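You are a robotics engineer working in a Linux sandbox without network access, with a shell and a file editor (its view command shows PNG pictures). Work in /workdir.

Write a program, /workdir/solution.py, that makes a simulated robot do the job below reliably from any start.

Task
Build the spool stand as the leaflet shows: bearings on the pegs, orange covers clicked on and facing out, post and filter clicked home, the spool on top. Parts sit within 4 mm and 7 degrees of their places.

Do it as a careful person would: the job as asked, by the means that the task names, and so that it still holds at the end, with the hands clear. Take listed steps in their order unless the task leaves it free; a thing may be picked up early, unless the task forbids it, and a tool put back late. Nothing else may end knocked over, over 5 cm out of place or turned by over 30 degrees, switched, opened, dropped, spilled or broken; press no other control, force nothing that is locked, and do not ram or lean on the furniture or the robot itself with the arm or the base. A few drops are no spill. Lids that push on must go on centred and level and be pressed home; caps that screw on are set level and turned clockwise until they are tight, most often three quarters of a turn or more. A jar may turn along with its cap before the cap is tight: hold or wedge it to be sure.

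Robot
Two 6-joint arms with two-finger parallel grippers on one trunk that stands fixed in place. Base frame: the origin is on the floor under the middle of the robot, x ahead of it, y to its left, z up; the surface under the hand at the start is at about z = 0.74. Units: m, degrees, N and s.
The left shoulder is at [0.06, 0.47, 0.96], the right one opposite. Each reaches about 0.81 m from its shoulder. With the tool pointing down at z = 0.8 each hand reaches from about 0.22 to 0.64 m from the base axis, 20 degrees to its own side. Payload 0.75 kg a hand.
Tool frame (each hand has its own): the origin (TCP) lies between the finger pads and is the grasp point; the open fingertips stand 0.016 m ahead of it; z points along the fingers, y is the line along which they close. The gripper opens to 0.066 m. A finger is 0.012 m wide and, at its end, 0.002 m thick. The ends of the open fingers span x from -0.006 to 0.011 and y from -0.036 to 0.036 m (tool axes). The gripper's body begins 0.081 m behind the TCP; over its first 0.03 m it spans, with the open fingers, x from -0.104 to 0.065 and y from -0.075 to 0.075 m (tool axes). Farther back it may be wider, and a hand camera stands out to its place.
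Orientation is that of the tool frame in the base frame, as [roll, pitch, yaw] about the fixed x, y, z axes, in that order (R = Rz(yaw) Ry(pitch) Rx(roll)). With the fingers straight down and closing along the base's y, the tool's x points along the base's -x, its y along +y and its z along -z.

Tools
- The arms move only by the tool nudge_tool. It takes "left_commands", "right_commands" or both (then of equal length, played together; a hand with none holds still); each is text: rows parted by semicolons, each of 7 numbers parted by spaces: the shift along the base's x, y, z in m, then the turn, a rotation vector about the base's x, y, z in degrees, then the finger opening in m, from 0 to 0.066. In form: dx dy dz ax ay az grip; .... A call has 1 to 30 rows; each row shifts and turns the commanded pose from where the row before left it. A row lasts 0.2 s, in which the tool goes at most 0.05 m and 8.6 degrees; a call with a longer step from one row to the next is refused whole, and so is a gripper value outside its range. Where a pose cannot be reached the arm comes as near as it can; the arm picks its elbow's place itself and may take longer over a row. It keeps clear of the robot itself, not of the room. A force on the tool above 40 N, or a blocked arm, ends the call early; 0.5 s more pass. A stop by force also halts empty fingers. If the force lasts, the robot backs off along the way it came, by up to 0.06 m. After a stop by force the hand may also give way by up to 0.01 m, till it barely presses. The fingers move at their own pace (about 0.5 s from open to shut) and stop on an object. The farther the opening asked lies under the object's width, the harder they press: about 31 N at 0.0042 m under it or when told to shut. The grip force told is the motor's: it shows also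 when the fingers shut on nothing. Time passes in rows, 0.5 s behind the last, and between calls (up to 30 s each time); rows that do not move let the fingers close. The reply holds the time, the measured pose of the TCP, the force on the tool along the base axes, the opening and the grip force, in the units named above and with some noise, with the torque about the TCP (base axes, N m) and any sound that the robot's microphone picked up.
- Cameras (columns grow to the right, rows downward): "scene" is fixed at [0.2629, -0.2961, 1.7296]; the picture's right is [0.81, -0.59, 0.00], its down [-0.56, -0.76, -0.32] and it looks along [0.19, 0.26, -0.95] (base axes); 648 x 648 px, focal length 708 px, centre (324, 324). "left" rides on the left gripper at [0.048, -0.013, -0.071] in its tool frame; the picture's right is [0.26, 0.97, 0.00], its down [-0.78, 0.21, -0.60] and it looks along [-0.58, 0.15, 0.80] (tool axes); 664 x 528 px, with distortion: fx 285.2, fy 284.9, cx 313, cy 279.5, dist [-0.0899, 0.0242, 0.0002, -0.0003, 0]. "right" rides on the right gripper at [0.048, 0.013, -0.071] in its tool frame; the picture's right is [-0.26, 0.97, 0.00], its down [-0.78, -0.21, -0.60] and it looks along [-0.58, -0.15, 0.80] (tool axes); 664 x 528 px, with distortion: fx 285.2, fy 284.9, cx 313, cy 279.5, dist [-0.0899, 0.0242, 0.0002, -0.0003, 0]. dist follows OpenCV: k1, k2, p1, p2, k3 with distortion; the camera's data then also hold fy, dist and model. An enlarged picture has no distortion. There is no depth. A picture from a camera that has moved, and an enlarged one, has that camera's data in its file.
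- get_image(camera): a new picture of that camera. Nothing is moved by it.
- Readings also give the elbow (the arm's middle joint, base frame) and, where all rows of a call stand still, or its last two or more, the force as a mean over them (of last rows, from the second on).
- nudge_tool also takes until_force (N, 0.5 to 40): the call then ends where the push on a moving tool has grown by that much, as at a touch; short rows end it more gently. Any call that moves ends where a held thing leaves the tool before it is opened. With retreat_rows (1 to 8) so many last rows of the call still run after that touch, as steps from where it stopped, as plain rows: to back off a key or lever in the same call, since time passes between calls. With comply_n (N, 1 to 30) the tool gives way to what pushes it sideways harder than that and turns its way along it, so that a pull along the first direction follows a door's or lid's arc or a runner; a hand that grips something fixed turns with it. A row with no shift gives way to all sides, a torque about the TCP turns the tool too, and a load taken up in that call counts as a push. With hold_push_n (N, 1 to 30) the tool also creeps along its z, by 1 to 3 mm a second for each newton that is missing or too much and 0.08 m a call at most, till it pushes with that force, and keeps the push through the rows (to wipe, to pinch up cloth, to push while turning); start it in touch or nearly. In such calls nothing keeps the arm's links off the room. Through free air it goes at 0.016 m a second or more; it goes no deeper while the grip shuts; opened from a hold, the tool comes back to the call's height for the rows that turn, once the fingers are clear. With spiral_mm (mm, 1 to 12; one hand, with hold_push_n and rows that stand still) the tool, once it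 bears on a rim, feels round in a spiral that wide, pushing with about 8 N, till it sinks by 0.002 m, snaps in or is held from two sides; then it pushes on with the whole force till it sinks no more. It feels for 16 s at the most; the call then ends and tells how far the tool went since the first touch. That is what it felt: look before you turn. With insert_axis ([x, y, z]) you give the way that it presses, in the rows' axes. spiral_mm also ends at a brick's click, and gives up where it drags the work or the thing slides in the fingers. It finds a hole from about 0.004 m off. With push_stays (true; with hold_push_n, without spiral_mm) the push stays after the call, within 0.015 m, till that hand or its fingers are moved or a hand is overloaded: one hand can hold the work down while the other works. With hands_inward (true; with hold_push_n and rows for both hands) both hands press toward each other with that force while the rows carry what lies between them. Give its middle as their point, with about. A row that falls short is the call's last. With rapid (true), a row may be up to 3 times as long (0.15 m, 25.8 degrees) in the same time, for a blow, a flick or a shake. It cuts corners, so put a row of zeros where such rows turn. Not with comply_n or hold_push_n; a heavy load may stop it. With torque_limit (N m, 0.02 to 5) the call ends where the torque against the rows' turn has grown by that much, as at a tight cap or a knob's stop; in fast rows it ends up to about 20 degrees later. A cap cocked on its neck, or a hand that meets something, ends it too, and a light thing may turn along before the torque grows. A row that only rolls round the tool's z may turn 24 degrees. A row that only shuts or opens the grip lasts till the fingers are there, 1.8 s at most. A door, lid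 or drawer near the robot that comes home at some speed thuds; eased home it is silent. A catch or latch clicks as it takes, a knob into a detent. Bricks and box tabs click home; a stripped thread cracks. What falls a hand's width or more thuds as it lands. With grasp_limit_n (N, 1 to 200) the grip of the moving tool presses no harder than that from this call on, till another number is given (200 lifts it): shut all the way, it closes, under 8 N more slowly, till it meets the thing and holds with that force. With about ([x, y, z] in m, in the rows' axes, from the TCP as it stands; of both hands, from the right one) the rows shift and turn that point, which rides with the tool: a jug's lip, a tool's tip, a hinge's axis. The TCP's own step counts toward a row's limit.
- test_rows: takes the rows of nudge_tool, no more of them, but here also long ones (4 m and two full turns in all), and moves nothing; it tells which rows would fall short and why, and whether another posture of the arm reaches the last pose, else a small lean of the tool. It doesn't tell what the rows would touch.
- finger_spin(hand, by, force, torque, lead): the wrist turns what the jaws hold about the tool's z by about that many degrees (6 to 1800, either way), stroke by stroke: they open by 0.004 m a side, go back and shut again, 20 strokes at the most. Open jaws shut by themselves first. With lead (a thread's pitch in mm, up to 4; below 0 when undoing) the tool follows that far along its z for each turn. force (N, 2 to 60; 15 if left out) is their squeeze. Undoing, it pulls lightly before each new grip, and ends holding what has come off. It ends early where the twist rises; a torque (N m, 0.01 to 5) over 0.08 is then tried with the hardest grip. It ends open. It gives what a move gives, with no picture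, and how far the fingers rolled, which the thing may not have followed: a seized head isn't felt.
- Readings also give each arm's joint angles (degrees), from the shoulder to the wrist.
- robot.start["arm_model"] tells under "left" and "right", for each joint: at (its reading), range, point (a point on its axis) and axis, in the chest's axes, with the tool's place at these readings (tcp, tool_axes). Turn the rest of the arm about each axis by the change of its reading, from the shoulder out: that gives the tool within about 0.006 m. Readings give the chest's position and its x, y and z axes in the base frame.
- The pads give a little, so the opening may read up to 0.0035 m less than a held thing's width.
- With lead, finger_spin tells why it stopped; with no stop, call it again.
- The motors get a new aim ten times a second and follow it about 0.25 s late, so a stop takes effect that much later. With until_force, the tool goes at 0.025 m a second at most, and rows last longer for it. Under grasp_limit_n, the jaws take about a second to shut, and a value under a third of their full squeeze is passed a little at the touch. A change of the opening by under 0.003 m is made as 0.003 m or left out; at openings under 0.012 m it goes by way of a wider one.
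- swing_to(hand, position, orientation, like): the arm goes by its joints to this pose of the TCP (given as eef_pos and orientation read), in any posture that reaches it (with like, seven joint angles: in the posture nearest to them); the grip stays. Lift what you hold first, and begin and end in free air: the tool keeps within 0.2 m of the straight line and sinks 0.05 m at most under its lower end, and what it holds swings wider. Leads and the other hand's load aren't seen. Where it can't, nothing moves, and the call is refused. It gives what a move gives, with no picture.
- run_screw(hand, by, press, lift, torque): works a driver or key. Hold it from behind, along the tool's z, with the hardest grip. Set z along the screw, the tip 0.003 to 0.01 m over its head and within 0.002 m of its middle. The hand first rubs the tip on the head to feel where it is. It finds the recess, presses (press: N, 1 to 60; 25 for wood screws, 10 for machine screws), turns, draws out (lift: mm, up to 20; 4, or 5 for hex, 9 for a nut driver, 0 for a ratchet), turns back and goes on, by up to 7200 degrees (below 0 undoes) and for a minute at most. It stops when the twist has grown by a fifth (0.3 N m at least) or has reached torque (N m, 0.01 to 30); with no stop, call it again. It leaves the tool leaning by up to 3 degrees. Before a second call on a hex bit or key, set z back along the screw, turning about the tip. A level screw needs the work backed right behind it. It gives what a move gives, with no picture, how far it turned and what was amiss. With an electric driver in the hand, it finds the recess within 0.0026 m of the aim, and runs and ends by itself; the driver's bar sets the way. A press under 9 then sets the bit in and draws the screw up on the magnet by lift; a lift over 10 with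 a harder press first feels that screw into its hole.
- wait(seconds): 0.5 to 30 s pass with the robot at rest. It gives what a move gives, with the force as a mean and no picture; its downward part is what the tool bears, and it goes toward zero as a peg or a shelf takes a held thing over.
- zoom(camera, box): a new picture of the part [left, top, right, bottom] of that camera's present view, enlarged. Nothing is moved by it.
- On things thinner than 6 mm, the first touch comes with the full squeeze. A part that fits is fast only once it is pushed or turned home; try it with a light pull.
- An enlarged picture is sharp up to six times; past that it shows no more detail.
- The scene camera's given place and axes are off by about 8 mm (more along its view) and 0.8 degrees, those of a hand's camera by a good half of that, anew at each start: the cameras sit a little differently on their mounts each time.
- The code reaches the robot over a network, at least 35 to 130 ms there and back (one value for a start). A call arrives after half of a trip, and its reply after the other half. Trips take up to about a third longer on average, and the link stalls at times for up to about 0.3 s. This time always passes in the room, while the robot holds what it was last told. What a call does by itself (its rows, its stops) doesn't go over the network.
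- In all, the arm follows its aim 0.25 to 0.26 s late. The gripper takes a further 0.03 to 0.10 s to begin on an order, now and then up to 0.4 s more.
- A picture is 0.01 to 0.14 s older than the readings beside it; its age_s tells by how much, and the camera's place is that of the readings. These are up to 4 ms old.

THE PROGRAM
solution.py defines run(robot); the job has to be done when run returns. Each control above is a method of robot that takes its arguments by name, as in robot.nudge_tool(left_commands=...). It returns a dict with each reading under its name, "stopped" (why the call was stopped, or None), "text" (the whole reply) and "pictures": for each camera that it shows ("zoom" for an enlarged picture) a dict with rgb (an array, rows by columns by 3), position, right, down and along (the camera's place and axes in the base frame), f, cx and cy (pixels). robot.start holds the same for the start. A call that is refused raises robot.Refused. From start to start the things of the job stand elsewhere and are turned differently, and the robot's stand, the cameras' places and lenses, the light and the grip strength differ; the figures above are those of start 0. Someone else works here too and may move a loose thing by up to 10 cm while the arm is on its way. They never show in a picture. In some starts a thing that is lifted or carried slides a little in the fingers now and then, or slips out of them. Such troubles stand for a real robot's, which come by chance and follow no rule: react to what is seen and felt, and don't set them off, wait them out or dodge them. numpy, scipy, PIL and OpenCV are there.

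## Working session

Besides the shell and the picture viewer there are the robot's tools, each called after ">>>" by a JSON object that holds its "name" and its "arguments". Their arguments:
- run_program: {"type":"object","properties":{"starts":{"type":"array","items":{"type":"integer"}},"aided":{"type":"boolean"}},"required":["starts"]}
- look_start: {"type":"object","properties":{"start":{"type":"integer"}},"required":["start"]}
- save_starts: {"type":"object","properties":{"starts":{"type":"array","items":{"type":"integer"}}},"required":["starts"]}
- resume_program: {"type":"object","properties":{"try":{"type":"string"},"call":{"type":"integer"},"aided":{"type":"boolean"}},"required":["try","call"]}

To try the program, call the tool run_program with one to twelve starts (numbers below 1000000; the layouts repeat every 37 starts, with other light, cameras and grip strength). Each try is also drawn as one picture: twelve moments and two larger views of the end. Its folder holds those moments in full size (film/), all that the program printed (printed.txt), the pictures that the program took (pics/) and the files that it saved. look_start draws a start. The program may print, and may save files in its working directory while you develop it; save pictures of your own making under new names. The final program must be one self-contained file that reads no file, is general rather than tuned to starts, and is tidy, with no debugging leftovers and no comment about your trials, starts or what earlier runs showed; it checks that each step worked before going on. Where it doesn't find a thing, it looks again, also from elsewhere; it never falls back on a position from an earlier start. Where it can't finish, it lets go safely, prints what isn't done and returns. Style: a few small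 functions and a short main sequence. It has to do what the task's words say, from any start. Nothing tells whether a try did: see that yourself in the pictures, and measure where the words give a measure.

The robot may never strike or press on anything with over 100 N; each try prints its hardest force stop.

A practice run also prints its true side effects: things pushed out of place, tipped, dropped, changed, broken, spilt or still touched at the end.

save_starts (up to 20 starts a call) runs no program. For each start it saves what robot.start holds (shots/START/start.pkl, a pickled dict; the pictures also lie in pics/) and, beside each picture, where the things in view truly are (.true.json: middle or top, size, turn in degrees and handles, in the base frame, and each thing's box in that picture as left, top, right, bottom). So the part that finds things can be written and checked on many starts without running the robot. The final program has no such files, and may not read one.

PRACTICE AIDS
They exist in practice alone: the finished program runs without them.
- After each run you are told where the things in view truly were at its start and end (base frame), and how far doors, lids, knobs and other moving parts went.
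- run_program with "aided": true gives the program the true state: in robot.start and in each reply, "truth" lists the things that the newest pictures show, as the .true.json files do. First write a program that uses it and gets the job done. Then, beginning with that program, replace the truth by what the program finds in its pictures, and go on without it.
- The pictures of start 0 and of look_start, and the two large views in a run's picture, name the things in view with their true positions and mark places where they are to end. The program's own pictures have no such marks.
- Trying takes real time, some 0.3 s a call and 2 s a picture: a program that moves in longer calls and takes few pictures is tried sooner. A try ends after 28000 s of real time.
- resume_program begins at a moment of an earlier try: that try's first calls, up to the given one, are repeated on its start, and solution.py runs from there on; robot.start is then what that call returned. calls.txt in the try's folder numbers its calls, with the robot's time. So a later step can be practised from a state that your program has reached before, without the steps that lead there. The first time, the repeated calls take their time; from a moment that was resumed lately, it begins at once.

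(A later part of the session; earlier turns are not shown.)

```bash
cd /workdir && cat src/f_survey.py src/g_plan.py
```

```text
# ------------------------------------------------------------------ survey

ON_TABLE, LEANING = [10, 10, 0, 0, 0, 8], [10, 10, 10, 15, 15, 15]
COUNTS = {BASE: 1, SPOOL: 1, RACK: 1, FRAME: 2, COVER: 2}


def landmarks(views):
    """The clear sightings in views that may be centimetres off, as (edges, thing, twin)."""
    seen = []
    for kind, count in COUNTS.items():
        found = [e for view in views for e in sightings(view, kind, patches(view, kind, kind.rests[:1], []), [20, 20, 20, 5, 5, 10])
                 if e.count > 0.6 * e.whole and angle(e.body.pose[2, :3], kind.rests[0][2, :3]) < 12]
        things = []
        for e in sorted(found, key=lambda e: -support([e], e.body)):
            if support([e], e.body) < 0.75:
                break
            alike = [(norm(gap(thing.pose, e.body.pose @ twin) * [1, 1, 0, 0, 0, 1.5]), thing, twin)
                     for thing in things for twin in kind.twins]
            distance, thing, twin = min(alike, key=lambda a: a[0], default=(np.inf, None, None))
            if distance < 60:
                seen.append((e, thing, twin))
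            elif len(things) < count:
                own = e.body.pose @ inv(kind.rests[0])
                yaw = np.degrees(np.arctan2(own[1, 1], own[0, 1])) - 90
                things.append(Body(kind, pose(e.body.pose[:3, 3] * [1, 1, 0]) @ turn(yaw * Z) @ kind.rests[0]))
                seen.append((e, things[-1], SAME))
    return seen


def calibrate(arms, views):
    """Find how far each joint is from its reading: all views have to agree on what lies where on the table."""
    marks = []
    for e, thing, twin in landmarks(views):
        world, off, weight, _ = e.match(0.3)
        pixel, depth = e.view.project(world)
        pixel += (off * e.view.f / depth)[:, None] * e.normal
        marks.append((e, thing, apply(inv(twin), e.points), pixel, 8 * weight / e.count ** 0.5))
    things = {thing: thing.pose for _, thing, *_ in marks}
    spread = np.r_[np.tile([1.0, 0.8, 0.8, 2.5, 1.5, 2.5], 2), np.tile([1, 1, 1, 0.2, 0.2, 0.2], len(views)), np.full(3 * len(things), 100)]

    def misfit(x):
        offsets, shakes, slides = np.split(x * spread, [12, 12 + 6 * len(views)])
        for arm, offset in zip(arms, offsets.reshape(2, 6)):
            arm.offsets = arm.usual_offsets = offset
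        for view, shake in zip(views, shakes.reshape(-1, 6)):
            view.pose = moved(forward(view.arm.side, view.reading + view.arm.offsets) @ view.mount, shake)
        for (thing, start), (dx, dy, yaw) in zip(things.items(), slides.reshape(-1, 3)):
            thing.pose = moved(start, [dx, dy, 0, 0, 0, yaw])
        return np.concatenate([x, *(((e.view.project(apply(thing.pose, points))[0] - pixel) * e.normal).sum(1) * weight
                                    for e, thing, points, pixel, weight in marks)])
    misfit(least_squares(misfit, np.zeros(len(spread)), loss='soft_l1', max_nfev=25).x)


def fit_all(views, body, others, spread=ON_TABLE, reach=4):
    """Fit a body to all views, each of which may be a little off; gives the matched edges."""
    views = [copy.copy(view) for view in views]
    groups = [Group([view], pose(body.middle), [1, 1, 1, 0.3, 0.3, 0.3]) for view in views]
    return fit(views, [body], [Group([body], pose(body.middle), spread), *groups], reach, others)


def evidence(edges, body, doubt=0.5):
    """The share of a body that is borne out; a cover has to show its ends too, for a strip of wood may pass for the rest."""
    return support(edges, body, doubt=doubt * max([e.whole for e in edges], default=1), strict=body.shape is COVER)


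def confirm(views, body, others):
    return evidence(fit_all(views, body, others), body)


def plausible(edges, known):
    """Whether enough of a sighted thing is in view, and it neither is a known one nor lies inside one or the table."""
    body = edges.body
    return (edges.count > 0.4 * edges.whole and all(norm(body.middle - other.middle) > 8 for other in known)
            and room([body], known, 0) > -2 - body.shape.radius / 15)


def find(views, kind, rests, known):
    """The things of a kind that the views show, as (support, body), best first."""
    found = [(confirm(views, e.body, known), e.body) for view in views
             for e in sightings(view, kind, patches(view, kind, rests, known), ON_TABLE, known)
             if support([e], e.body) > 0.25 and plausible(e, known)]
    best = []
    for share, body in sorted(found, key=lambda f: -f[0]):
        if all(norm((body.middle - other.middle)[:2]) > 15 for _, other in best):
            best.append((share, body))
    return best


def recognise(close, views, body, known, fallen):
    """From an enlarged view of something that was found, and the others: how it lies or leans, as (evidence, body)."""
    kind = body.shape

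    def best(guesses, *freedom):
        fits = [fit_all([close, *views], guess, known, *freedom) for guess in guesses]
        if edges := max((edges for edges in fits if edges and plausible(edges[0], known)), key=merit, default=None):
            return (evidence(edges[:1], edges[0].body, 0.02) + evidence(edges[1:], edges[0].body)) / 2, edges[0].body
        return 0.0, body
    places = resting(close, kind, kind.rests, close.project(body.middle)[0], kind.middle, known)
    seen = sorted(sightings(close, kind, places, ON_TABLE, known, 3), key=lambda e: -merit([e]))
    tilted = [Body(kind, turn(tilt, guess.middle) @ guess.pose)
              for guess in [body, *(e.body for e in seen[:3])] for tilt in [0 * X, *ring(20, 0, sides=4)] if fallen]
    lies, leans = best([e.body for e in seen if plausible(e, known)][:3]), best(tilted, LEANING, 8)
    return leans if leans[0] > lies[0] + 0.1 else lies


# ---------------------------------------------------------------- planning

NEAREST = 345  # Nothing is put nearer to the robot than this, for the table ends a little nearer.


class Trouble(Exception):
    """A step has not worked."""


def hand(T, opening):
    return [Body(fingers(round(opening)), T), Body(PALM, T)]


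def backed(T, distance):
    return T @ pose(-distance * Z)


def hidden(part, eye, others):
    """The share of a part that other bodies hide from an eye."""
    points = apply(part.pose, part.shape.skin[::1 + len(part.shape.skin) // 60])
    return np.any([other.shape.hides(apply(inv(other.pose), eye), apply(inv(other.pose), points)) for other in others], 0).mean()


def crowding(free):
    return 6 * np.exp(-free / 1.5) if free > 1.0 else np.inf


def cheapest(options, extra_cost, count, slack=0.0):
    """The best few of (cost, option), with an extra cost that is only worked out where it can matter."""
    best = []
    for cost, option in sorted(options, key=lambda o: o[0])[:3000]:
        if cost + slack >= (best[-1][0] if len(best) == count else np.inf):
            break
        cost += extra_cost(option)
        if cost < np.inf:
            best = sorted([*best, (cost, option)], key=lambda o: o[0])[:count]
    return best


def choose(ranked, purpose):
    """The first of some (cost, option)."""
    if not ranked or ranked[0][0] == np.inf:
        raise Trouble(f'there is no way to {purpose}')
    return ranked[0][1]


class Grasp:
    """A pose of the tool in a part's axes and the part's width there; closing may twist the part."""

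    def __init__(self, tool, width, twist=0, plain=None):
        self.tool, self.width, self.twist, self.plain = tool, width, twist, tool if plain is None else plain
        self.original = self
        self.opening = 66 if twist else min(66, width + 12)

    def on(self, part):
        T = part.pose @ self.tool
        return turn(self.twist * Z, (T @ PADS)[:3, 3]) @ T

    def twin(self, twin):
        grasp = Grasp(twin @ self.tool, self.width, 0, twin @ self.plain)
        grasp.original = self
        return grasp

    def slipped(self, tool):
        return Grasp(tool, self.width, 0, self.plain)

    def squared(self):
        """The nearest tool pose at which both pads lie flat on the part."""
        pads, axis = self.tool @ PADS, self.plain[:3, 1]
        z, at = pads[:3, 2], pads[:3, 3]
        return facing(z - axis * (z @ axis), axis, at - axis * ((at - self.plain[:3, 3]) @ axis)) @ inv(PADS)


@functools.cache
def grasps(kind):
    """All (cost, grasp) in which the hand touches a part with its fingertips alone."""
    found = {}
    for (point, axis, width, *makeshift), sign, swing, depth in itertools.product(kind.pinches, (1, -1), range(0, 360, 15), kind.depths):
        tool = pose(point) @ turn(swing * axis) @ facing(X if axis[2] > 0.5 else Z, sign * axis) @ pose([-3.6, 0, depth - 16])
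        if clearance(hand(tool, width + 8), [Body(kind, SAME)], 4) > 3.3:
            edge_on = kind is BEARING and max(0, 3 - 6 * abs(unit(apply(tool, EYE))[2]))
            for grasp in map(Grasp(tool, width).twin, kind.twins):
                found[tuple((grasp.tool + 0.0123).round(1).flat)] = 1.5 / (depth + 1) + edge_on + sum(makeshift), grasp
    return list(found.values())


def posture(side, T):
    """A cost of a tool pose near the table, least with the fingers straight down and the joints at ease."""
    return (angle(T[:3, 2], -Z) / 45) ** 2 + strain(side, T) if T[2, 2] < -0.45 else np.inf


def unsteadiness(side, T):
    """A cost of fine work with the arm stretched or the wrist nearly straight."""
    return max(0, norm((T[:3, 3] - shoulder(side))[:2]) - 600) / 40 + max(0, 40 - backward(side, T)[4]) / 15


def access(side, T, opening, obstacles):
    """The cost of bringing a hand to a pose along its fingers."""
    free = min(room(hand(backed(T, distance), opening), obstacles, 6) for distance in (0, 10, 30))
    return crowding(free) + 0.3 * strain(side, backed(T, 50))


def picks(side, part, choices, obstacles, count=120):
    """The best of the (cost, grasp) to pick a part up; closing on its flat sides may twist it into line."""
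    options = [(cost + posture(side, grasp.on(part)) + abs(twist) / 5, grasp)
               for cost, plain in choices if abs((part.pose @ plain.tool)[2, 1]) < 0.75
               for twist in (range(-30, 31, 15) if part.shape in (FRAME, COVER) and abs((plain.tool @ PADS)[0, 3]) < 20 else [0])
               for grasp in [Grasp(plain.tool, plain.width, twist)]]

    def extra_cost(grasp):
        T = grasp.on(part)
        closing = [Body(fingers(round(width)), T) for width in np.arange(grasp.width, grasp.opening, 8)]
        return (access(side, T, grasp.opening, obstacles) + crowding(clearance(hand(T, grasp.opening), [part], 6))
                + (np.inf if clearance(closing, obstacles, 1) < 0.5 else 0))
    return cheapest(options, extra_cost, count, 0.5)


def beside(part, spot, direction, margin):
    """The first place from a spot on that is clear of a part by a margin."""
    while part.shape.distance(apply(inv(part.pose), [spot]), margin) < margin:
        spot = spot + direction
    return spot


def drags(part, obstacles):
    """The best (cost, (side, tool pose, way, on top)) to shift a part with the shut fingertips behind it, or else on top of it."""
    headings, low = ring(1, 0, sides=12), np.r_[part.middle[:2], bottom([part]) + 5]
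    touches = [(beside(part, apply(part.pose, point), Z, 3), headings, True) for point, *_ in part.shape.pinches]
    touches += [(beside(part, low, -heading, margin), [heading], False) for heading in headings for margin in (8, 16)]
    options = []
    for (spot, ways, on_top), side, lean, roll in itertools.product(touches, (1, -1), (0, 15, 25, 35, 45, 55), range(0, 360, 45)):
        outward = unit((spot - shoulder(side)) * [1, 1, 0])
        T = facing(np.tan(np.radians(lean)) * outward - Z, outward, spot) @ turn(roll * Z) @ pose([-3.6, 0, -16])
        cost = posture(side, T) + (6 if on_top else 1 - abs(T[:3, 1] @ ways[0])) if spot[2] < TABLE + 55 else np.inf
        options += [(cost + norm((part.middle + way)[:2] - [400, -250 * side]) / 20, (side, T, way, on_top))
                    for length in (35, 70) for way in np.multiply(ways, length) if way[0] > min(-1, NEAREST - part.middle[0])]

    @functools.cache
    def afterwards(*way):
        there = Body(part.shape, pose(way) @ part.pose)
        return min([15, *(cost for side in (1, -1) for cost, _ in picks(side, there, grasps(part.shape), obstacles, 1))])

    def extra_cost(option):
        side, T, way, _ = option
        free = [clearance([Body(part.shape, pose(share * way + 2 * Z) @ part.pose), *hand(pose(share * way) @ T, 0)], obstacles, 30)
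                for share in (0.3, 0.6, 1)]
        cost = access(side, T, 0, [part, *obstacles]) + crowding(min(free)) + (30 - free[-1]) / 5 + strain(side, pose(way) @ T)
        return cost + afterwards(*way) if cost < np.inf else cost
    return cheapest(options, extra_cost, 1)


def free_spots(side, kind, grasp, obstacles):
    """The best (cost, tool pose) to put a part on the table, as nearly at rest as the grasp allows."""
    own, options = inv(grasp.tool), []
    for pitch, yaw in itertools.product(range(-60, 61, 15), range(-90, 91, 45)):
        T = turn(yaw * Z) @ turn(pitch * Y) @ facing(-Z, Y)
        foot, lowest = bottom([Body(kind, T @ own)]), bottom([Body(kind, T @ own), *hand(T, 66)])
        tilt = kind.oddness(T @ own)
        for x, y in itertools.product(range(NEAREST, 560, 30), range(-420, 300, 30)):
            spot = pose([x, y, TABLE + 2 - lowest] - apply(T @ own, kind.middle) * [1, 1, 0]) @ T
            options.append((posture(side, spot) + (tilt + foot - lowest) / 10 + np.hypot(x - 400, y) / 200, spot))
    return cheapest(options, lambda T: crowding(clearance([Body(kind, T @ own), *hand(T, 66)], obstacles, 80) / 10), 1)


def placings(side, holds, seat, obstacles, count):
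    """The best of the (cost, grasp) to put a part into its seat."""
    def extra_cost(grasp):
        start, end = (seat.goal(out) @ grasp.tool for out in (seat.depth + 8, seat.stop))
        return (access(side, end, grasp.width + 6, obstacles) + 0.3 * strain(side, start) + unsteadiness(side, end)
                + crowding(room(hand(start, grasp.width) + hand(end, grasp.width), obstacles, 6)))
    return cheapest([(cost + posture(side, seat.goal() @ grasp.tool), grasp) for cost, grasp in holds], extra_cost, count, 0.3)


def meeting(kind, side, first, second, obstacles):
    """The cost and the part's pose for a hand-over from the arm on this side."""
    sharing = crowding(clearance(hand(first.tool, first.opening), hand(second.tool, second.opening), 9) - 2)
    if sharing == np.inf:
        return np.inf, None
    sharing += 4 * hidden(Body(kind, SAME), apply(backed(second.tool, 25), EYE), hand(first.tool, first.width))
    a, b = first.tool[:3, 2], second.tool[:3, 2]
    own = facing(a + b + 0.01 * first.tool[:3, 0], side * (a - b), (first.tool[:3, 3] + second.tool[:3, 3]) / 2)
    options = []
    for at, pitch, yaw in itertools.product([(400, 30, 890), (380, 0, 960)], range(-60, 61, 30), (-25, 0, 25)):
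        P = pose(at) @ turn(yaw * Z) @ turn(pitch * Y) @ facing(-Z, Y) @ inv(own)
        options.append((strain(side, P @ first.tool) + strain(-side, P @ second.tool) + (pitch / 90) ** 2 + (at[2] - 890) / 100, P))
    best = cheapest(options, lambda P: crowding(
        room([Body(kind, P), *hand(P @ first.tool, 66), *hand(P @ second.tool, 66)], obstacles, 30) - 20), 1)
    return (sharing + best[0][0] / 3, best[0][1]) if best else (np.inf, None)


def hand_over_cost(kind, side, holds, takes, obstacles, later=lambda grasp: 0.0):
    """The cost and the two grasps of the best hand-over between two lists of (cost, grasp)."""
    between = np.degrees(np.arccos(0.99999 * np.inner(*([grasp.tool[:3, 2] for _, grasp in them] for them in (holds, takes)))))
    costs = np.add.outer([cost for cost, _ in holds], [cost for cost, _ in takes]) + 2 + ((between - 130) / 60) ** 2
    options = [(costs[i, j], (holds[i][1], takes[j][1])) for i, j in zip(*np.nonzero(between > 80))]

    def extra_cost(pair):
        cost = meeting(kind, side, *pair, obstacles)[0]
        return cost + later(pair[1].original) if cost < np.inf else cost
    return (cheapest(options, extra_cost, 1, 0.7) or [(np.inf, (None, None))])[0]


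def route(holds, choices, seat, obstacles):
    """From lists of (cost, grasp) for each side: the side and grasp that lead to a seat most easily.

    The third value is the grasp with which the other hand has to take over, or None.
    """
    kind, found = seat.kind, [(np.inf, None)]
    holds = {side: own for side, own in holds.items() if own}
    for side, own in holds.items():
        alike = {grasp.twin(twin): (cost, grasp) for cost, grasp in own for twin in kind.twins}
        for cost, best in placings(side, [(cost, twin) for twin, (cost, _) in alike.items()], seat, obstacles, 1):
            found.append((cost, (side, alike[best][1], None)))
    if min(cost for cost, _ in found) < 5:
        return min(found, key=lambda o: o[0])
    last = {side: [(cost, grasp.twin(twin)) for cost, grasp in placings(side, choices, seat, obstacles, 10)
                   for twin in kind.twins] for side in (1, -1)}
    for side, own in holds.items():
        if last[-side]:
            cost, pair = hand_over_cost(kind, side, own[:40], last[-side], obstacles)
            found.append((cost, (side, *pair)))
    for side, own in holds.items():
        if last[side] and min(cost for cost, _ in found) > (least := last[side][0][0] + 2.5) + own[0][0] + 4:
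            cost, pair = hand_over_cost(kind, side, own[:5], choices, obstacles, functools.cache(
                lambda grasp: hand_over_cost(kind, -side, [(0, grasp)], last[side], obstacles)[0] - least))
            found.append((cost + least, (side, *pair)))
    return min(found, key=lambda o: o[0])


class Seat:
    """Where a kind of part belongs on another; it goes in against that one's z axis.

    Measured from home, the part first touches at depth, is surely in at bite, and is let go at stop.
    play is how far it may shift and turn in there.
    """

    def __init__(self, kind, on, at, depth=0, bite=0, stop=0, play=(0.2, 0.2, 2, 1, 1, 1)):
        self.kind, self.on, self.at = kind, on, at
        self.depth, self.bite, self.stop, self.play = depth, bite, stop, play
        self.part, self.done, self.tried, self.drags = None, False, [], 0

    def choices(self):
        """The (cost, grasp) for its part, dearer where they are like ones that have been tried in vain."""
        costs, choices = zip(*grasps(self.kind))
        tools = np.array([grasp.tool for grasp in choices])
        for grasp in self.tried:
            apart = np.min([norm((tools - twin @ grasp.tool) * [60, 60, 60, 1], axis=(1, 2)) for twin in self.kind.twins], 0)
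            costs += np.exp(-apart / 40)
        return list(zip(costs, choices))

    def goal(self, out=0.0):
        return self.on.part.pose @ pose(out * Z) @ self.at

    def miss(self, part):
        """How far a part stands out of this seat, and how far it is off to the side where it has to go in."""
        off = gap(self.at, inv(self.on.part.pose) @ part.pose)
        reach = {FRAME: 25, COVER: 40, POST: 8, FILTER: 6, SPOOL: 45}.get(self.kind, 0)
        matters = (0.75, 0.3, 0.75) if self.kind is SPOOL else 1  # The spool rolls into place by itself.
        return off[2], norm(np.r_[off[:2], reach * np.radians(off[5])] * matters)


def leaflet_steps(base):
    frames = [Seat(FRAME, base, facing(s * X, Z, (9.75 * s, 0, 49.5)), 18, 3, 0, (0.7, 0.7, 1, 2.5, 0.7, 1)) for s in (1, -1)]
    rollers = [seat for frame in frames for seat in [
        *(Seat(BEARING, frame, pose((x, 0, 10.5)), 13.5, 12.4, 10) for x in (-40, 40)), Seat(COVER, frame, pose(15.45 * Z), 5, 2.1, 1)]]
    post = Seat(POST, base, pose((0, -96.3, 15.4)), 14, 11)
    return [*frames, *rollers, post, Seat(FILTER, post, pose(58 * Z), 10.5, 7.5), Seat(SPOOL, base, facing(X, Z, (0, 0, 119.9)), 4, 2, 0, [2] * 6)]


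def hardest_step(at, obstacles):
    """The cost of the seat that is hardest to reach with the base at this pose."""
    base = Seat(BASE, None, SAME)
    base.part = Body(BASE, at)
    bodies, costs = [base.part, *obstacles], []
    for seat in leaflet_steps(base):
        costs.append(min((cost for side in (1, -1) for cost, _ in placings(side, grasps(seat.kind), seat, bodies, 1)), default=99))
        seat.part = Body(seat.kind, seat.goal())
        bodies.append(seat.part)
    return max(costs)


def handy_place(base, obstacles):
    """Where the base should stand: where it is, or up to 32 mm from there if that brings its seats within reach."""
    if hardest_step(base.pose, obstacles) < 4:
        return base.pose
    options = []
    for way, yaw in itertools.product([0 * X, *ring(32, 0, sides=8)], (0, -15, 15)):
        T = pose(way) @ turn(yaw * Z, base.middle) @ base.pose
        options.append((crowding(clearance([Body(BASE, T)], obstacles, 50) / 5) + abs(yaw) / 50, T))
    best = cheapest(options, lambda T: hardest_step(T, obstacles), 1)
    return best[0][1] if best else base.pose
```

```bash
cd /workdir && cat src/h_arm.py src/i_cell.py
```

```text
# -------------------------------------------------------------------- arms

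# How far each joint's aim has to lead it before it moves, and how far a move of it then scatters.
PLAY = np.array([0.15, 0.8, 0.4, 0.16, 0.18, 0.12])
SCATTER = np.array([0.1, 0.13, 0.2, 0.13, 0.2, 0.2])
# Degrees that each joint gives per N m.
SOFTNESS = np.array([1.3, 0.22, 0.25, 0.6, 0.45, 1.0])
DETOURS = [(0, 0), (0, 40), (0, 90), (0, 160), (120, 40), (0, 240)]


class Arm:
    """One arm with its gripper and camera. Poses and joint angles are the true ones, as far as known."""

    def __init__(self, cell, name, side):
        self.cell, self.name, self.side = cell, name, side
        self.offsets = self.usual_offsets = np.zeros(6)
        self.held = self.grasp = self.picked_at = self.table_colour = None
        self.opening, self.doubt = 66, 1.0
        self.read(cell.robot.start)
        self.aim = self.reading - sag(side, self.q)
        self.lens = {key: value for key, value in cell.robot.start['pictures'][name].items() if key != 'rgb'}
        self.mount = inv(self.pose) @ facing(self.lens['along'], self.lens['down'], 1000 * self.lens['position'])

    def read(self, reply):
        axes = Rotation.from_euler('xyz', reply[self.name + '_orientation'], degrees=True).as_matrix()
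        self.reading = backward(self.side, pose(1000 * np.array(reply[self.name + '_eef_pos']), axes))
        self.width, self.force = 1000 * reply[self.name + '_width'], np.array(reply[self.name + '_ft_force'])
        if self.held:
            self.held.pose = self.pose @ inv(self.grasp.tool)

    @property
    def q(self):
        return self.reading + self.offsets

    @property
    def pose(self):
        return forward(self.side, self.q)

    @property
    def other(self):
        return next(arm for arm in self.cell.arms if arm is not self)

    def correct(self, seen):
        """Take over the tool's pose as it was seen; that holds till the arm travels on."""
        self.offsets, self.doubt = backward(self.side, seen) - self.reading, 0.25
        if self.held:
            self.grasp = self.grasp.slipped(inv(self.held.pose) @ self.pose)

    def bodies(self, q=None):
        """Hand, forearm and what is held, now or at other joint angles."""
        chain = links(self.side, self.q if q is None else q)
        load = [Body(self.held.shape, chain[-1] @ inv(self.grasp.tool))] if self.held else []
        return [*hand(chain[-1], self.width), Body(WRIST, chain[3]), *load]

    def send(self, aims, rest=1):
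        """Lead the motors' aim through these joint angles; gives the last reply."""
        rows = []
        for aim in aims:
            for q in np.linspace(self.aim, aim, int(abs(aim - self.aim).max() / 4) + 2)[1:]:
                step = gap(forward(self.side, self.aim), forward(self.side, q))
                parts = int(max(norm(step[:3]) / 45, norm(step[3:]) / 8)) + 1
                rows += [step / parts] * parts
                self.aim = q
        rows = [' '.join(f'{v:.6f}' for v in (*row[:3] / 1000, *row[3:], self.opening / 1000)) for row in rows + [np.zeros(6)] * rest]
        for k in range(0, len(rows), 30):
            reply = self.cell.robot.nudge_tool(**{self.name + '_commands': ';'.join(rows[k:k + 30])})
            for arm in self.cell.arms:
                arm.read(reply)
            self.cell.snaps += any(sound in reply['text'] for sound in ('snap', 'click'))
            if reply['stopped'] or 'out of reach' in reply['text']:
                self.aim = self.reading - sag(self.side, self.q)
                raise Trouble(f'the {self.name} arm fell short: {reply["stopped"] or "out of reach"}')
        if self.held and abs(self.width + 1 - self.grasp.width) > 4:
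            raise Trouble(f'the {self.held.shape.name} has slipped in the {self.name} hand')
        return reply

    def follow(self, stops, learn=1.0):
        """Go through these joint angles, leading each joint by its play, and learn from the miss."""
        aims, q = [], self.q
        for stop in stops:
            lead = PLAY * np.sign(np.round(stop - q, 2))
            aims += [q + lead, stop + lead]
            q = stop
        reply = self.send([aim - self.offsets - sag(self.side, aim) for aim in aims])
        self.aim = self.aim + learn * (lead != 0) * np.clip(self.q - q, -3, 3)
        return reply

    def slide(self, goal, learn=0.6):
        """Take the tool to a pose on a straight line."""
        start, step = self.pose, gap(self.pose, goal)
        n = int(max(norm(step[:3]) / 30, norm(step[3:]) / 10)) + 1
        return self.follow([backward(self.side, moved(start, step * (k + 1) / n)) for k in range(n)], learn)

    def settle(self, goal, tolerance, tries=8, spot=SAME, weights=np.diag([1, 1, 1, 0.6, 0.6, 0.6]), learn=0.4):
        """Bring a spot that rides with the tool close to a pose, each time with as few joints as will do."""
        for _ in range(tries):
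            miss = weights @ gap(self.pose @ spot, goal)
            if norm(miss) < tolerance or miss[2] < 0 and self.force[2] > 20:
                break
            J = weights @ np.array([gap(self.pose @ spot, forward(self.side, self.q + 0.01 * e) @ spot) for e in np.eye(6)]).T / 0.01
            options = []
            for used in itertools.product((0, 1), repeat=6):
                step = np.linalg.solve((J * used).T @ (J * used) + 0.05 * np.eye(6), (J * used).T @ miss)
                left = norm(miss - J @ step)
                options.append((left > 0.6 * norm(miss), left ** 2 + norm(J * used * SCATTER) ** 2, step))
            self.follow([self.q + min(options, key=lambda o: o[:2])[2]], learn)

    def bear_down(self, goal, spot, force):
        """Keep the tool at a pose and lead each joint so that a spot that rides with it presses straight down."""
        q = backward(self.side, goal)
        heights = np.array([(forward(self.side, q + step) @ spot)[2, 3] for step in np.eye(7, 6)])
        torques = force * np.degrees(heights[6] - heights[:6]) / 1000
        self.send([q - self.offsets - sag(self.side, q) + SOFTNESS * torques + PLAY * np.clip(torques, -1, 1)])

    def travel(self, goal):
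        """Take the tool to a pose through free air, over what is in the way."""
        obstacles = self.cell.obstacles(self.held) + self.other.bodies()
        ends = self.q, backward(self.side, goal)
        at_ends = min(free - 0.3 * abs(free) - 1 for q in ends for free in [room(self.bodies(q), obstacles, 40)])
        for margin, detours in itertools.product((25, 12), sorted(itertools.product(DETOURS, repeat=2), key=np.sum)):
            between = [np.clip(backward(self.side, pose([0, -self.side * aside, up]) @ T), *LIMITS.T)
                       for (aside, up), T in zip(detours, (self.pose, goal)) if up]
            stops = [ends[0], *between, ends[1]]
            path = np.vstack([np.linspace(a, b, int(norm((b - a) * [1, 1, 1, 0.4, 0.4, 0.25]) / 1.5) + 2) for a, b in zip(stops, stops[1:])])
            if all(room(self.bodies(q), obstacles, 30) >= min(margin, at_ends) for q in np.r_[path[3::7], path]):
                self.offsets, self.doubt = self.usual_offsets, 1.0
                return self.follow(stops[1:])
        raise Trouble(f'the {self.name} arm has no free way')

    def grip(self, opening):
        self.opening = opening
        return self.send([], rest=3)

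    def picture(self, points=None):
        """An undistorted picture, enlarged on some points."""
        frame = [0, 0, 664, 528]
        if points is not None:
            local = apply(inv(self.pose @ self.mount), points)
            rays = np.clip(local[:, :2] / np.maximum(local[:, 2:], 10), -1.3, 1.3)
            r2 = (rays ** 2).sum(1, keepdims=True)
            pixels = self.lens['f'] * rays * (1 + self.lens['dist'][0] * r2 + self.lens['dist'][1] * r2 ** 2)
            middle = np.clip((pixels.min(0) + pixels.max(0)) / 2 + [self.lens['cx'], self.lens['cy']], 40, [624, 488])
            half = np.maximum(np.ptp(pixels, axis=0) / 2 + 4, 55)
            frame = np.clip(np.r_[middle - half, middle + half], 0, frame[2:] * 2).astype(int).tolist()
        return self.cell.robot.zoom(camera=self.name, box=frame)['pictures']['zoom']

    def learn_camera(self, pictures):
        """Learn the camera's tint from the table, and its true place from the open fingers."""
        self.table_colour = np.median(np.vstack([picture['rgb'][20:200].reshape(-1, 3) for picture in pictures[:2]]), 0)
        views = [View(picture, self.table_colour, self.mount, inv(self.mount), fingers(66)) for picture in pictures]
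        own = Body(fingers(round(self.width)), SAME)
        own.pose = pose(align(views[0], [own], 14)[1])
        fit(views, [own], [Group([own], SAME, [6, 6, 6, 0.4, 0.4, 0.4])], 6)
        self.mount = inv(own.pose) @ self.mount

    def view(self, picture, reading):
        at = forward(self.side, reading + self.offsets) @ self.mount
        view = View(picture, self.table_colour, at, self.mount, fingers(round(self.width)))
        view.arm, view.reading = self, reading
        return view

    def look(self, points=None):
        return self.view(self.picture(points), self.reading)


# -------------------------------------------------------------------- cell

STOCK = {BASE: 1, SPOOL: 1, LEAFLET: 1, RACK: 1, FRAME: 2, COVER: 2, FILTER: 1, BEARING: 4, POST: 1}
CARRIERS = {SPOOL: CHOCK, HELD_POST: HOLDER}
POSTS = [(330, 130, 1020), (280, 170, 980, -10), (420, 110, 980, 30), (400, 320, 1060, 30), (310, 380, 1000)]
FAR_POSTS = [(380, 0, 1000, 10), (520, 220, 1000, 20), (450, 520, 1020, 20), (270, 520, 1000, -5)]
# How a part may have slid or turned between the pads, as steps along and about the tool's axes, the likelier ones first.
SLIPS = [sign * size * np.eye(6)[axis] for axis, size in [
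    (4, 8), (4, 16), (2, 4), (0, 5), (5, 9), (3, 9), (4, 27), (4, 40), (4, 55), (4, 70)] for sign in (1, -1)]


def looking_down(side, x, y, z, pitch=3):
    return pose([x, -side * y, z]) @ turn(-pitch * Y) @ facing(-Z, Y)


def around(body, margin):
    return apply(body.pose, box(*zip(body.shape.low - margin, body.shape.high + margin)))


def fit_load(arm, views, others):
    """Find how the held part sits in the fingers, even if it has slipped; gives the group in which it may move on."""
    part, pads = arm.held, arm.pose @ PADS
    last = gap(SAME, inv(PADS) @ inv(arm.grasp.tool) @ arm.grasp.squared() @ PADS)
    part.pose = arm.pose @ inv(arm.grasp.squared())
    group = Group([part], pads, [2, 0.3, 2, 0.7, 6, 0.7])
    best_fit(views, part, group, [last, *SLIPS], others)
    return group


class Cell:
    """The robot and what it knows of the things on the table."""

    def __init__(self, robot):
        self.robot = robot
        self.arms = [Arm(self, 'left', -1), Arm(self, 'right', 1)]
        self.things, self.snaps = [], 0
        self.neighbour = Body(NEIGHBOUR, SAME)
        self.base = Seat(BASE, None, SAME)
        self.seats = leaflet_steps(self.base)

    def arm(self, side):
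        return self.arms[side > 0]

    def obstacles(self, *apart_from):
        return [body for body in [*self.things, PEDESTAL, self.neighbour] if body not in apart_from]

    def stand(self):
        """The base and all that is on it."""
        return [seat.part for seat in [self.base, *self.seats] if seat.part]

    def begun(self):
        return any(seat.tried for seat in self.seats)

    def park(self, arm):
        spot = looking_down(arm.side, 290, 400, 1040)
        if norm(gap(arm.pose, spot)) > 15:
            arm.opening = arm.opening if arm.held else 66
            arm.travel(spot)

    def look_round(self, arm, posts):
        """Views of the table from one hand; the first ones also show its camera's tint and true place."""
        shots = []
        for post in posts:
            arm.travel(looking_down(arm.side, *post))
            shots.append((arm.picture(), arm.reading))
        if arm.table_colour is None:
            arm.learn_camera([picture for picture, _ in shots])
        self.park(arm)
        return [arm.view(picture, reading) for picture, reading in shots]

    def survey(self, farther=False):
        """Look over the whole table and bring the list of things up to date."""
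        for arm in self.arms:
            self.park(arm)
        views = [view for arm in self.arms for view in self.look_round(arm, POSTS + FAR_POSTS * farther)]
        if not self.begun():
            calibrate(self.arms, views)
        if self.base.part:
            self.follow_stand(views)
        if any(arm.held for arm in self.arms):
            return
        for body in self.loose(*STOCK):
            if body.shape is not LEAFLET and confirm(views, body, self.things) < body.shape.sure:
                self.things.remove(body)
        for kind in filter(self.missing, STOCK):
            self.search(views, kind)
        for kind in filter(self.missing, (kind for kind in STOCK if len(kind.rests) > 1)):
            self.search_fallen(views, kind)
        self.base.part = self.base.part or next(iter(self.loose(BASE)), None)
        self.neighbour.pose = pose(max([self.neighbour.pose[1, 3], *(body.middle[1] for body in self.things)]) * Y)

    def follow_stand(self, views):
        """Find the base again; what is on it goes with it."""
        base, *parts = self.stand()
        before = base.pose
        if confirm(views, base, self.things) < BASE.sure:
            base.pose = next((body.pose for share, body in find(views, BASE, BASE.rests, [PEDESTAL]) if share > BASE.sure), before)
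        shift_all(parts, base.pose @ inv(before))

    def missing(self, kind):
        return STOCK[kind] - sum(body.shape is kind for body in self.things)

    def look_closer(self, views, body):
        """An enlarged view of a thing from the post that showed it best."""
        best = max((Edges(view, body, self.things) for view in views), key=lambda e: e.scale * (e.count / (e.whole + 1)) ** 2).view
        self.park(best.arm.other)
        best.arm.travel(best.pose @ inv(best.mount))
        return best.arm.look(around(body, 20))

    def known(self, *unsure):
        return [body for body in self.obstacles(self.neighbour) if body.shape not in unsure]

    def search(self, views, kind):
        """Note the missing things of a kind that clearly lie in the usual way; small ones get a closer look."""
        sought = HELD_POST if kind is POST else kind
        carrier, least = CARRIERS.get(sought), max(0.4, sought.sure + 0.2 * (self.begun() and len(sought.rests) > 1))
        for share, body in find(views, sought, sought.rests[:1], self.known(carrier))[:self.missing(kind) + 2]:
            if self.missing(kind) and sought.radius < 70:
                share, body = recognise(self.look_closer(views, body), views, body, self.known(carrier), self.begun())
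            if self.missing(kind) and share > least:
                self.note(views, body, carrier)

    def note(self, views, body, carrier):
        """Add a thing and its carrier to the list; the post's holder may be empty."""
        if carrier:
            at = body.pose if carrier is HOLDER else facing(Z, body.pose[:3, 2], [*body.pose[:2, 3], TABLE])
            self.things = [thing for thing in self.things if thing.shape is not carrier] + [Body(carrier, at)]
        if carrier is HOLDER:
            body = Body(POST, body.pose @ pose(5.5 * Z))
        if carrier is not HOLDER or confirm(views, copy.copy(body), self.things) > POST.sure:
            self.things.append(body)

    def search_fallen(self, views, kind):
        """Note the likeliest sighting of a missing part, however it lies."""
        known = self.known(CHOCK)
        found = [recognise(self.look_closer(views, body), views, body, known, True) for _, body in find(views, kind, kind.rests, known)[:3]]
        share, body = max(found, key=lambda f: f[0], default=(0, None))
        if share > kind.sure + 0.12:
            self.things.append(body)

    def loose(self, *kinds):
        taken = self.stand() + [arm.held for arm in self.arms]
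        return [body for body in self.things if body.shape in kinds and body not in taken]

    def forget(self, part):
        if part in self.loose(*STOCK):
            self.things.remove(part)

    def observe(self, eyes, groups, points, reach):
        """Look at some points with one or both hands, and correct the groups, the hands and what they hold."""
        views = [arm.look(points) for arm in eyes]
        tips = [Body(view.fingers, arm.pose) for arm, view in zip(eyes, views)]
        loads = [arm.held for arm in eyes if arm.held]
        bodies = [*dict.fromkeys(body for group in groups for body in group.members), *loads]
        palms = {arm: Body(PALM, arm.pose) for arm in self.arms}
        others = [*self.obstacles(*bodies), *tips, *palms.values()]
        for arm, view in zip(eyes, views):
            if arm.held:
                groups = [*groups, fit_load(arm, [view, *(other for other in views if other is not view and reach < 5)], others)]
        for arm, view, tip in zip(eyes, views, tips):
            own = [body for body in (view, tip, palms[arm], arm.held) if body]
            groups = [*groups, Group(own, arm.pose, arm.doubt * np.array([5, 5, 5, 2, 2, 2]))]
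            for width in (reach, 8) if reach > 16 else [reach]:
                groups[-1].shift(-align(view, [body for body in bodies if body not in own], width, bodies + others)[1])
        edges = fit(views, bodies + tips * (reach < 5), groups, min(reach, 5), others)
        for arm, tip in zip(eyes, tips):
            arm.correct(tip.pose)
        return edges
```

```bash
cd /workdir && cat src/j_skills.py src/k_main.py
```

```text
# ------------------------------------------------------------------ skills

def check_hold(arm):
    """Look how the part really sits in the fingers."""
    if support(arm.cell.observe([arm], [], around(arm.held, 8), 2), arm.held) < 0.35:
        raise Trouble(f'the {arm.held.shape.name} sits askew in the {arm.name} hand')


def withdraw(arm, opening):
    """Open the fingers and take them straight back."""
    arm.held = None
    arm.grip(min(66, opening))
    arm.slide(backed(arm.pose, 45))


def let_go(arm, opening):
    """Withdraw; a part that comes loose by that may tip over and has to be found anew."""
    part = arm.held
    withdraw(arm, opening)
    arm.cell.forget(part)


def sight_part(arm, part, reach):
    """Look at a part that is in the other hand or lies loose; gives the share of it that this hand's view bears out."""
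    cell = arm.cell
    if part is arm.other.held:
        edges = cell.observe([arm, arm.other], [], around(part, reach + 15), reach)
    else:
        both = [part] + [holder for holder in cell.loose(HOLDER) if norm(holder.pose[:3, 3] - part.pose[:3, 3]) < 15]
        points = np.vstack([around(body, reach + 3) for body in both])
        tilt = 6 if len(both) == 1 and part.shape.oddness(part.pose) > 4 else 0.5
        edges = cell.observe([arm], [Group(both, pose(part.middle), [6, 6, 0.5, tilt, tilt, 6])], points, reach)
    return support([e for e in edges if e.view.arm is arm], part)


def approach(arm, part, grasp):
    """Bring the open fingers to a part by sight."""
    arm.opening = grasp.opening
    arm.travel(backed(grasp.on(part), 50))
    for distance, reach, least, tries in ((22, 18, 0.35, 2), (0, 5, 0.35, 3), (0, 2, 0.25, 6)):
        if sight_part(arm, part, reach) < least:
            arm.cell.forget(part)
            raise Trouble(f'the {part.shape.name} is not where it was')
        goal = backed(grasp.on(part), distance)
        if norm(gap(arm.pose, goal)[:3]) > 4:
            arm.slide(goal)
        if norm(gap(arm.pose, goal)[:3]) > 9:
            raise Trouble(f'the {arm.name} hand is held up on its way to the {part.shape.name}')
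        arm.settle(goal, 1.2, tries)


def take(arm, part, grasp):
    approach(arm, part, grasp)
    arm.grip(0)
    if grasp.twist and arm.width > grasp.width + 2:
        arm.held, arm.grasp = part, Grasp(inv(part.pose) @ arm.pose, arm.width + 1)
    if abs(arm.width + 1 - grasp.width) > 3:
        raise Trouble(f'the grip on the {part.shape.name} missed')
    arm.held, arm.grasp, arm.picked_at = part, Grasp(grasp.tool, grasp.width), None


def pick(arm, part, grasp):
    arm.cell.park(arm.other)
    take(arm, part, grasp)
    arm.picked_at = arm.pose
    arm.slide(pose(20 * Z) @ arm.pose)
    arm.slide(pose(35 * Z) @ arm.pose)
    check_hold(arm)


def hand_over(giver, grasp):
    cell, taker, part = giver.cell, giver.other, giver.held
    cell.park(taker)
    giver.travel(meeting(part.shape, giver.side, giver.grasp, grasp, cell.obstacles(part))[1] @ giver.grasp.tool)
    take(taker, part, grasp)
    withdraw(giver, giver.grasp.opening)
    cell.park(giver)
    check_hold(taker)


def set_down(arm):
    """Put the held part on a free spot of the table; the spool would roll, so it goes back where it came from."""
    kind, spot = arm.held.shape, arm.picked_at
    if kind is not SPOOL or spot is None:
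        spot = choose(free_spots(arm.side, kind, arm.grasp, arm.cell.obstacles(arm.held)), f'set the {kind.name} down')
    arm.cell.park(arm.other)
    arm.travel(pose(45 * Z) @ spot)
    arm.slide(spot)
    let_go(arm, arm.grasp.opening)


def drag(cell, part):
    """Drag a part that can't be gripped where it lies to a freer place that is easier to reach."""
    if not (best := drags(part, cell.obstacles(part))):
        cell.forget(part)
    side, T, way, on_top = choose(best, f'pick up a {part.shape.name}')
    arm, touch = cell.arm(side), Grasp(inv(part.pose) @ T, 0)
    touch.opening = 0
    cell.park(arm.other)
    approach(arm, part, touch)
    start = arm.pose
    for depth in range(4, 13, 2) if on_top else [0]:
        arm.slide(pose(-depth * Z) @ start, 0)
        if arm.force[2] > 12:
            break
    depth += 4 * (on_top and way @ T[:3, 2] < 1)  # Fingers that trail ride up.
    for step in (way / 5 - depth * Z, way - depth * Z, way + 40 * Z):
        arm.slide(pose(step) @ start, 0)
    raise Trouble(f'the {part.shape.name} had to be dragged within reach first')


def slide_base(cell, goal):
    """Slide the empty base over the table by its block."""
    base = cell.base.part
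    if norm(gap(base.pose, goal)) < 8:
        return
    options = [(cost + strain(side, goal @ grasp.tool), (cell.arm(side), grasp))
               for side in (1, -1) for cost, grasp in picks(side, base, grasps(BASE), cell.obstacles(base))]
    arm, grasp = choose(sorted(options, key=lambda o: o[0]), 'slide the base')
    cell.park(arm.other)
    take(arm, base, grasp)
    arm.held, base.pose = None, goal
    arm.slide(pose(Z) @ goal @ grasp.tool, 0)
    withdraw(arm, 66)
    sight_stand(arm, 8, None, 20)


def pick_one(cell, seat, choices):
    """Pick up the easiest part for a seat, but first one that has fallen onto the base."""
    holds = {part: {side: picks(side, part, choices, cell.obstacles(part)) for side in (1, -1)} for part in cell.loose(seat.kind)}
    if not holds:
        raise Trouble(f'a {seat.kind.name} is not in sight')
    ease = {part: min(own[0][0] if own else 99 for own in holds[part].values()) for part in holds}
    part = min(holds, key=lambda part: ease[part] + 2 * clearance([part], [cell.base.part], 9))
    if ease[part] > (9 + 10 * seat.drags if bottom([part]) < TABLE + 3 else 50):
        seat.drags += 1
        drag(cell, part)
    plain = sorted(((own[0][0], (side, own[0][1])) for side, own in holds[part].items() if own), key=lambda o: o[0])
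    side, grasp, *_ = route(holds[part], choices, seat, cell.obstacles(part))[1] or choose(plain, f'pick up a {seat.kind.name}')
    seat.tried.append(grasp)
    pick(cell.arm(side), part, grasp)


def fetch(cell, seat):
    """Get a part into a hand, in a grasp that suits its seat; gives that hand."""
    choices = seat.choices()
    if not any(arm.held for arm in cell.arms):
        pick_one(cell, seat, choices)
    for _ in range(5):
        arm = next(arm for arm in cell.arms if arm.held)
        way = route({arm.side: [(0, arm.grasp)]}, choices, seat, cell.obstacles(arm.held))[1]
        if way is None:
            break
        if way[2] is None:
            return arm
        seat.tried.append(way[2])
        hand_over(arm, way[2])
    set_down(next(arm for arm in cell.arms if arm.held))
    raise Trouble(f'the {seat.kind.name} has to be taken in another way')


def watch(arm, seat):
    """Take the free hand's camera to where it sees a seat well, and from another side than the working hand's."""
    cell, worker = arm.cell, arm.other
    ready = Body(seat.kind, seat.goal(seat.depth + 2))
    tool = ready.pose @ worker.grasp.tool
    working = [body for T in (tool, backed(tool, 60), seat.goal() @ worker.grasp.tool) for body in hand(T, worker.width)]
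    middle, others = seat.goal(seat.depth / 2)[:3, 3], cell.obstacles(worker.held, seat.on.part)
    own_ray = unit(middle - (tool @ worker.mount)[:3, 3])
    options = []
    for heading, slope, distance in itertools.product(range(0, 360, 15), (15, 27, 40), (210, 280, 360, 450)):
        ray = (turn(heading * Z) @ turn(slope * Y))[:3, 0]
        T = facing(ray, -Z, middle - distance * ray) @ turn(15 * arm.side * Z) @ inv(arm.mount)
        options.append((strain(arm.side, T) + 3 * (ray @ own_ray) ** 2 + distance / 200, T))

    def extra_cost(T):
        return 8 * hidden(ready, (T @ arm.mount)[:3, 3], others + working[:2]) + crowding(room(hand(T, 66), others + working, 50) - 35)
    arm.opening = 66
    arm.travel(choose(cheapest(options, extra_cost, 1), f'watch the {seat.kind.name}'))


def loose_stand(cell, spread=4):
    """The ways in which the stand and the parts on it may have moved."""
    groups = [Group(cell.stand(), cell.base.part.pose, [spread, spread, 0, 0, 0, spread / 2])]
    for seat in cell.seats:
        if seat.part and (seat.kind is FRAME or not seat.done):
            groups.append(Group([seat.part, *(s.part for s in cell.seats if s.on is seat and s.part)], seat.part.pose, seat.play))
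            if seat.done:
                groups[-1].total = off = gap(SAME, inv(seat.goal()) @ seat.part.pose)
                groups[-1].move(np.clip(off / seat.play, -2.5, 2.5) * seat.play - off)
    return groups


def sight_stand(arm, spread, points, reach):
    """Look with one hand at where the stand is."""
    cell = arm.cell
    if support(cell.observe([arm], loose_stand(cell, spread), points, reach), *cell.stand()) < 0.3:
        raise Trouble('the base is not where it was')


def offer(arm, seat):
    """Bring the held part close in front of its seat, with the other hand watching."""
    cell, part = arm.cell, arm.held
    twins = [(0, arm.grasp.twin(twin)) for twin in part.shape.twins]
    arm.grasp = choose(placings(arm.side, twins, seat, cell.obstacles(part), 1), f'offer the {part.shape.name}')
    part.pose = arm.pose @ inv(arm.grasp.tool)
    cell.park(arm.other)
    arm.travel(pose(45 * Z) @ seat.goal(seat.depth + 8) @ arm.grasp.tool)
    view = arm.look()
    if sum(Edges(view, body, cell.obstacles()).border.sum() for body in cell.stand()) > 60:
        sight_stand(arm, 8, None, 20)
    watch(arm.other, seat)
    arm.slide(seat.goal(seat.depth + 6) @ arm.grasp.tool)
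    sight_stand(arm.other, 0.5, around(cell.base.part, 30), 36)


def gauge(arm, seat, part, reach):
    """Look with both hands at how a part stands to its seat; gives how far it is out and aside."""
    points = np.r_[around(part, reach + 4), around(Body(seat.kind, seat.goal()), reach + 12)]
    if support(arm.cell.observe([arm, arm.other], loose_stand(arm.cell), points, reach), part) < 0.3:
        raise Trouble(f'the {seat.kind.name} is not where it should be')
    return seat.miss(part)


def aim_at(arm, seat, out, tolerance, tries):
    """Settle the held part in line with its seat and this far out of it."""
    way = seat.on.part.pose[:3, 2]
    weights = np.diag([1, 1, 1] + 3 * [max(0.4, np.radians(seat.kind.radius))])
    weights[:3, :3] -= 0.5 * np.outer(way, way)
    weights[3:, 3:] += 1.2 * (seat.kind is COVER) * np.outer(way, way)
    lifted = max(0, seat.on.miss(seat.on.part)[0] - 0.7) if seat.on.kind is FRAME else 0
    free = max(out, seat.miss(arm.held)[0]) > seat.depth + 0.4
    arm.settle(pose(-lifted * Z) @ seat.goal(out), tolerance, tries, inv(arm.grasp.tool), weights, 0.4 if free else 0.1)


def start_in(arm, seat):
    """Line the held part up with its seat and feed it in by small steps, till the cameras show that it stays in."""
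    inside, depths = 0, []
    for step in range(30):
        out, aside = gauge(arm, seat, arm.held, 3 if step else 4)
        inside, depths = inside + 1 if out < seat.bite and aside < 1.6 else 0, [*depths, out]
        if inside > 1 and out < depths[-2] + 0.15 and (aside < 0.65 + seat.play[0] or inside > 5):
            return
        if out > seat.depth + 4.5 or aside > 3:
            arm.slide(seat.goal(seat.depth + 3) @ arm.grasp.tool)
            aim_at(arm, seat, seat.depth + 3, 1, 4)
        elif aside > (1.0 if out > seat.depth + 2 else 1.6):
            aim_at(arm, seat, seat.depth + 0.5, 0.7, 6)
        elif not inside and step > 1 and np.ptp(depths[-3:]) < 0.5:
            aim_at(arm, seat, out + 1.5, 0.6, 5)
        else:
            aim_at(arm, seat, max(-2, out - max(2.5, step / 5, seat.depth - out)), 0.8, 2)
    raise Trouble(f'the {seat.kind.name} does not go in')


def press(arm, seat):
    """Push the held part straight down, harder and harder, till it snaps in."""
    for _ in range(3):
        arm.slide(seat.goal(2) @ arm.grasp.tool, 0)
        gauge(arm, seat, arm.held, 3)
        for force in range(4, 40, 4):
            arm.bear_down(seat.goal() @ arm.grasp.tool, inv(arm.grasp.tool), force)
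            if arm.cell.snaps:
                return arm.slide(arm.pose, 0)
            if norm(arm.force) > 33:
                break
    raise Trouble(f'the {seat.kind.name} does not snap in')


def place(arm, seat):
    """Put the held part into its seat and let go of it, still pushing lightly so that it doesn't come loose."""
    part = arm.held
    offer(arm, seat)
    arm.cell.snaps = 0
    try:
        start_in(arm, seat)
        if seat.kind in (POST, FILTER):
            press(arm, seat)
    except Trouble:
        arm.slide(seat.goal(seat.depth + 8) @ arm.grasp.tool)
        raise
    seat.part = part
    withdraw(arm, arm.grasp.width + (13 if seat.kind is COVER else 8))


def check_seated(arm, seat):
    """Make sure that a part that was let go is in its seat; if not, it counts as loose again."""
    try:
        out, aside = gauge(arm, seat, seat.part, 4)
        if out > seat.stop + 3 or aside > 3:
            raise Trouble(f'the {seat.kind.name} has not stayed in its seat')
    except Trouble:
        seat.part = None
        raise


def pinches(cell, seat, x, places):
    """Pinch a frame together with the part on its peg at x, at each (aside, deep) in turn; gives the widths.

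    The stand is too light to push against, so the force has to stay between the fingers.
    """
    frame, part = seat.on.part, seat.part
    options = [(posture(arm.side, frame.pose @ tips @ inv(PADS)), (arm, tips))
               for arm in cell.arms for swing in range(-60, 61, 15) for sign in (1, -1)
               for tips in [pose(x * X) @ turn(swing * Z) @ facing(-Y, sign * Z)]]
    arm, tips = choose(cheapest(options, lambda o: access(
        o[0].side, frame.pose @ o[1] @ inv(PADS), 40, cell.obstacles(*cell.stand())), 1), f'pinch the {seat.kind.name}')
    cell.park(arm.other)
    thick = apply(inv(frame.pose) @ part.pose, part.shape.corners)[:, 2].max()
    arm.opening = thick + 12

    def tool(aside, deep):
        return frame.pose @ pose((thick / 2 - 1) * Z) @ tips @ pose([aside - 3.6, 0, deep - 16])
    arm.travel(tool(0, -42))
    sight_stand(arm, 4, around(frame, 30), 12)
    arm.slide(tool(0, -18))
    for aside, deep in places:
        sight_stand(arm, 4, around(frame, 15), 4)
        arm.slide(tool(aside, -7))
        arm.slide(tool(aside, deep))
        arm.settle(tool(aside, deep), 1, 3)
        arm.grip(0)
        thick = arm.width + 1
        arm.grip(thick + 13)
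        arm.slide(backed(arm.pose, 7 + deep))
        yield arm, thick


def squeeze_bearing(cell, seat):
    """Pinch a bearing flush with its peg's tip, then walk it home with pinches left and right of the peg."""
    for arm, thick in pinches(cell, seat, seat.at[0, 3], [(0, 4)] + [(10.5, 0), (-10.5, 0)] * 5):
        seat.part.pose = seat.goal(max(0, thick - 14.2))
        if thick < 14.8:
            break
    arm.slide(backed(arm.pose, 40))
    if thick < 11:
        seat.part = None
    if not 11 < thick < 16:
        raise Trouble('the bearing is not home on its peg')


def squeeze_cover(cell, seat):
    """Pinch a cover midway between its pegs till it snaps on."""
    cell.snaps = 0
    for arm, thick in pinches(cell, seat, 0, [(0, 4), (0, 2), (0, 7), (12, 4), (-12, 4)]):
        if thick < 24.6 or cell.snaps:
            break
    arm.slide(backed(arm.pose, 40))
    if thick < 22:
        seat.part = None
    if not 22 < thick < 25.1:
        raise Trouble('the cover has not snapped on')


# -------------------------------------------------------------------- main

def mount(cell, seat):
    """Do what is left to do for one seat."""
    if not seat.part:
        arm = fetch(cell, seat)
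        place(arm, seat)
        check_seated(arm, seat)
    if seat.kind is BEARING:
        squeeze_bearing(cell, seat)
    if seat.kind is COVER:
        squeeze_cover(cell, seat)
    if seat.kind is not FRAME:
        seat.part.pose = seat.goal()
    seat.done = True


def free_hands(cell, keep):
    """Take the hands clear after a trouble; a part stays in a hand only if it is to be kept and sits well."""
    for arm in sorted(cell.arms, key=lambda arm: bool(arm.held)):
        with contextlib.suppress(Trouble):
            arm.grip(arm.opening)
        if not arm.held or arm.width < 3 or arm.other.held:
            let_go(arm, arm.width + 12 if arm.opening == 0 else arm.opening)
            continue
        arm.grasp.width = arm.width + 1
        arm.slide(pose(40 * Z) @ arm.pose)
        with contextlib.suppress(Trouble):
            if keep:
                check_hold(arm)
                continue
        set_down(arm)


def persist(cell, step, *subjects, tries=10):
    """Try a step till it works, with a fresh look over the table after each failure."""
    for attempt in range(tries):
        try:
            if attempt:
                free_hands(cell, keep=attempt % 3)
                cell.survey(farther=any(map(cell.missing, STOCK)))
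            step(cell, *subjects)
            return True
        except (Trouble, cell.robot.Refused) as trouble:
            print(f'Trying again: {trouble}.')
    return False


def take_stock(cell):
    if not cell.things:
        cell.survey()
    for kind in filter(cell.missing, STOCK):
        raise Trouble(f'a {kind.name} is not in sight')


def run(robot):
    cell = Cell(robot)
    persist(cell, take_stock, tries=3)
    if cell.base.part:
        persist(cell, slide_base, handy_place(cell.base.part, cell.obstacles(cell.base.part)), tries=3)
        all(persist(cell, mount, seat) for seat in cell.seats if not seat.done)
    with contextlib.suppress(Trouble, robot.Refused):
        if any(arm.held for arm in cell.arms):
            free_hands(cell, keep=False)
    for arm in cell.arms:
        with contextlib.suppress(Trouble, robot.Refused):
            cell.park(arm)
    left = [seat.kind.name for seat in cell.seats if not seat.done]
    print(f'Not done: {", ".join(left)}.' if left else 'The spool stand is built.')
```

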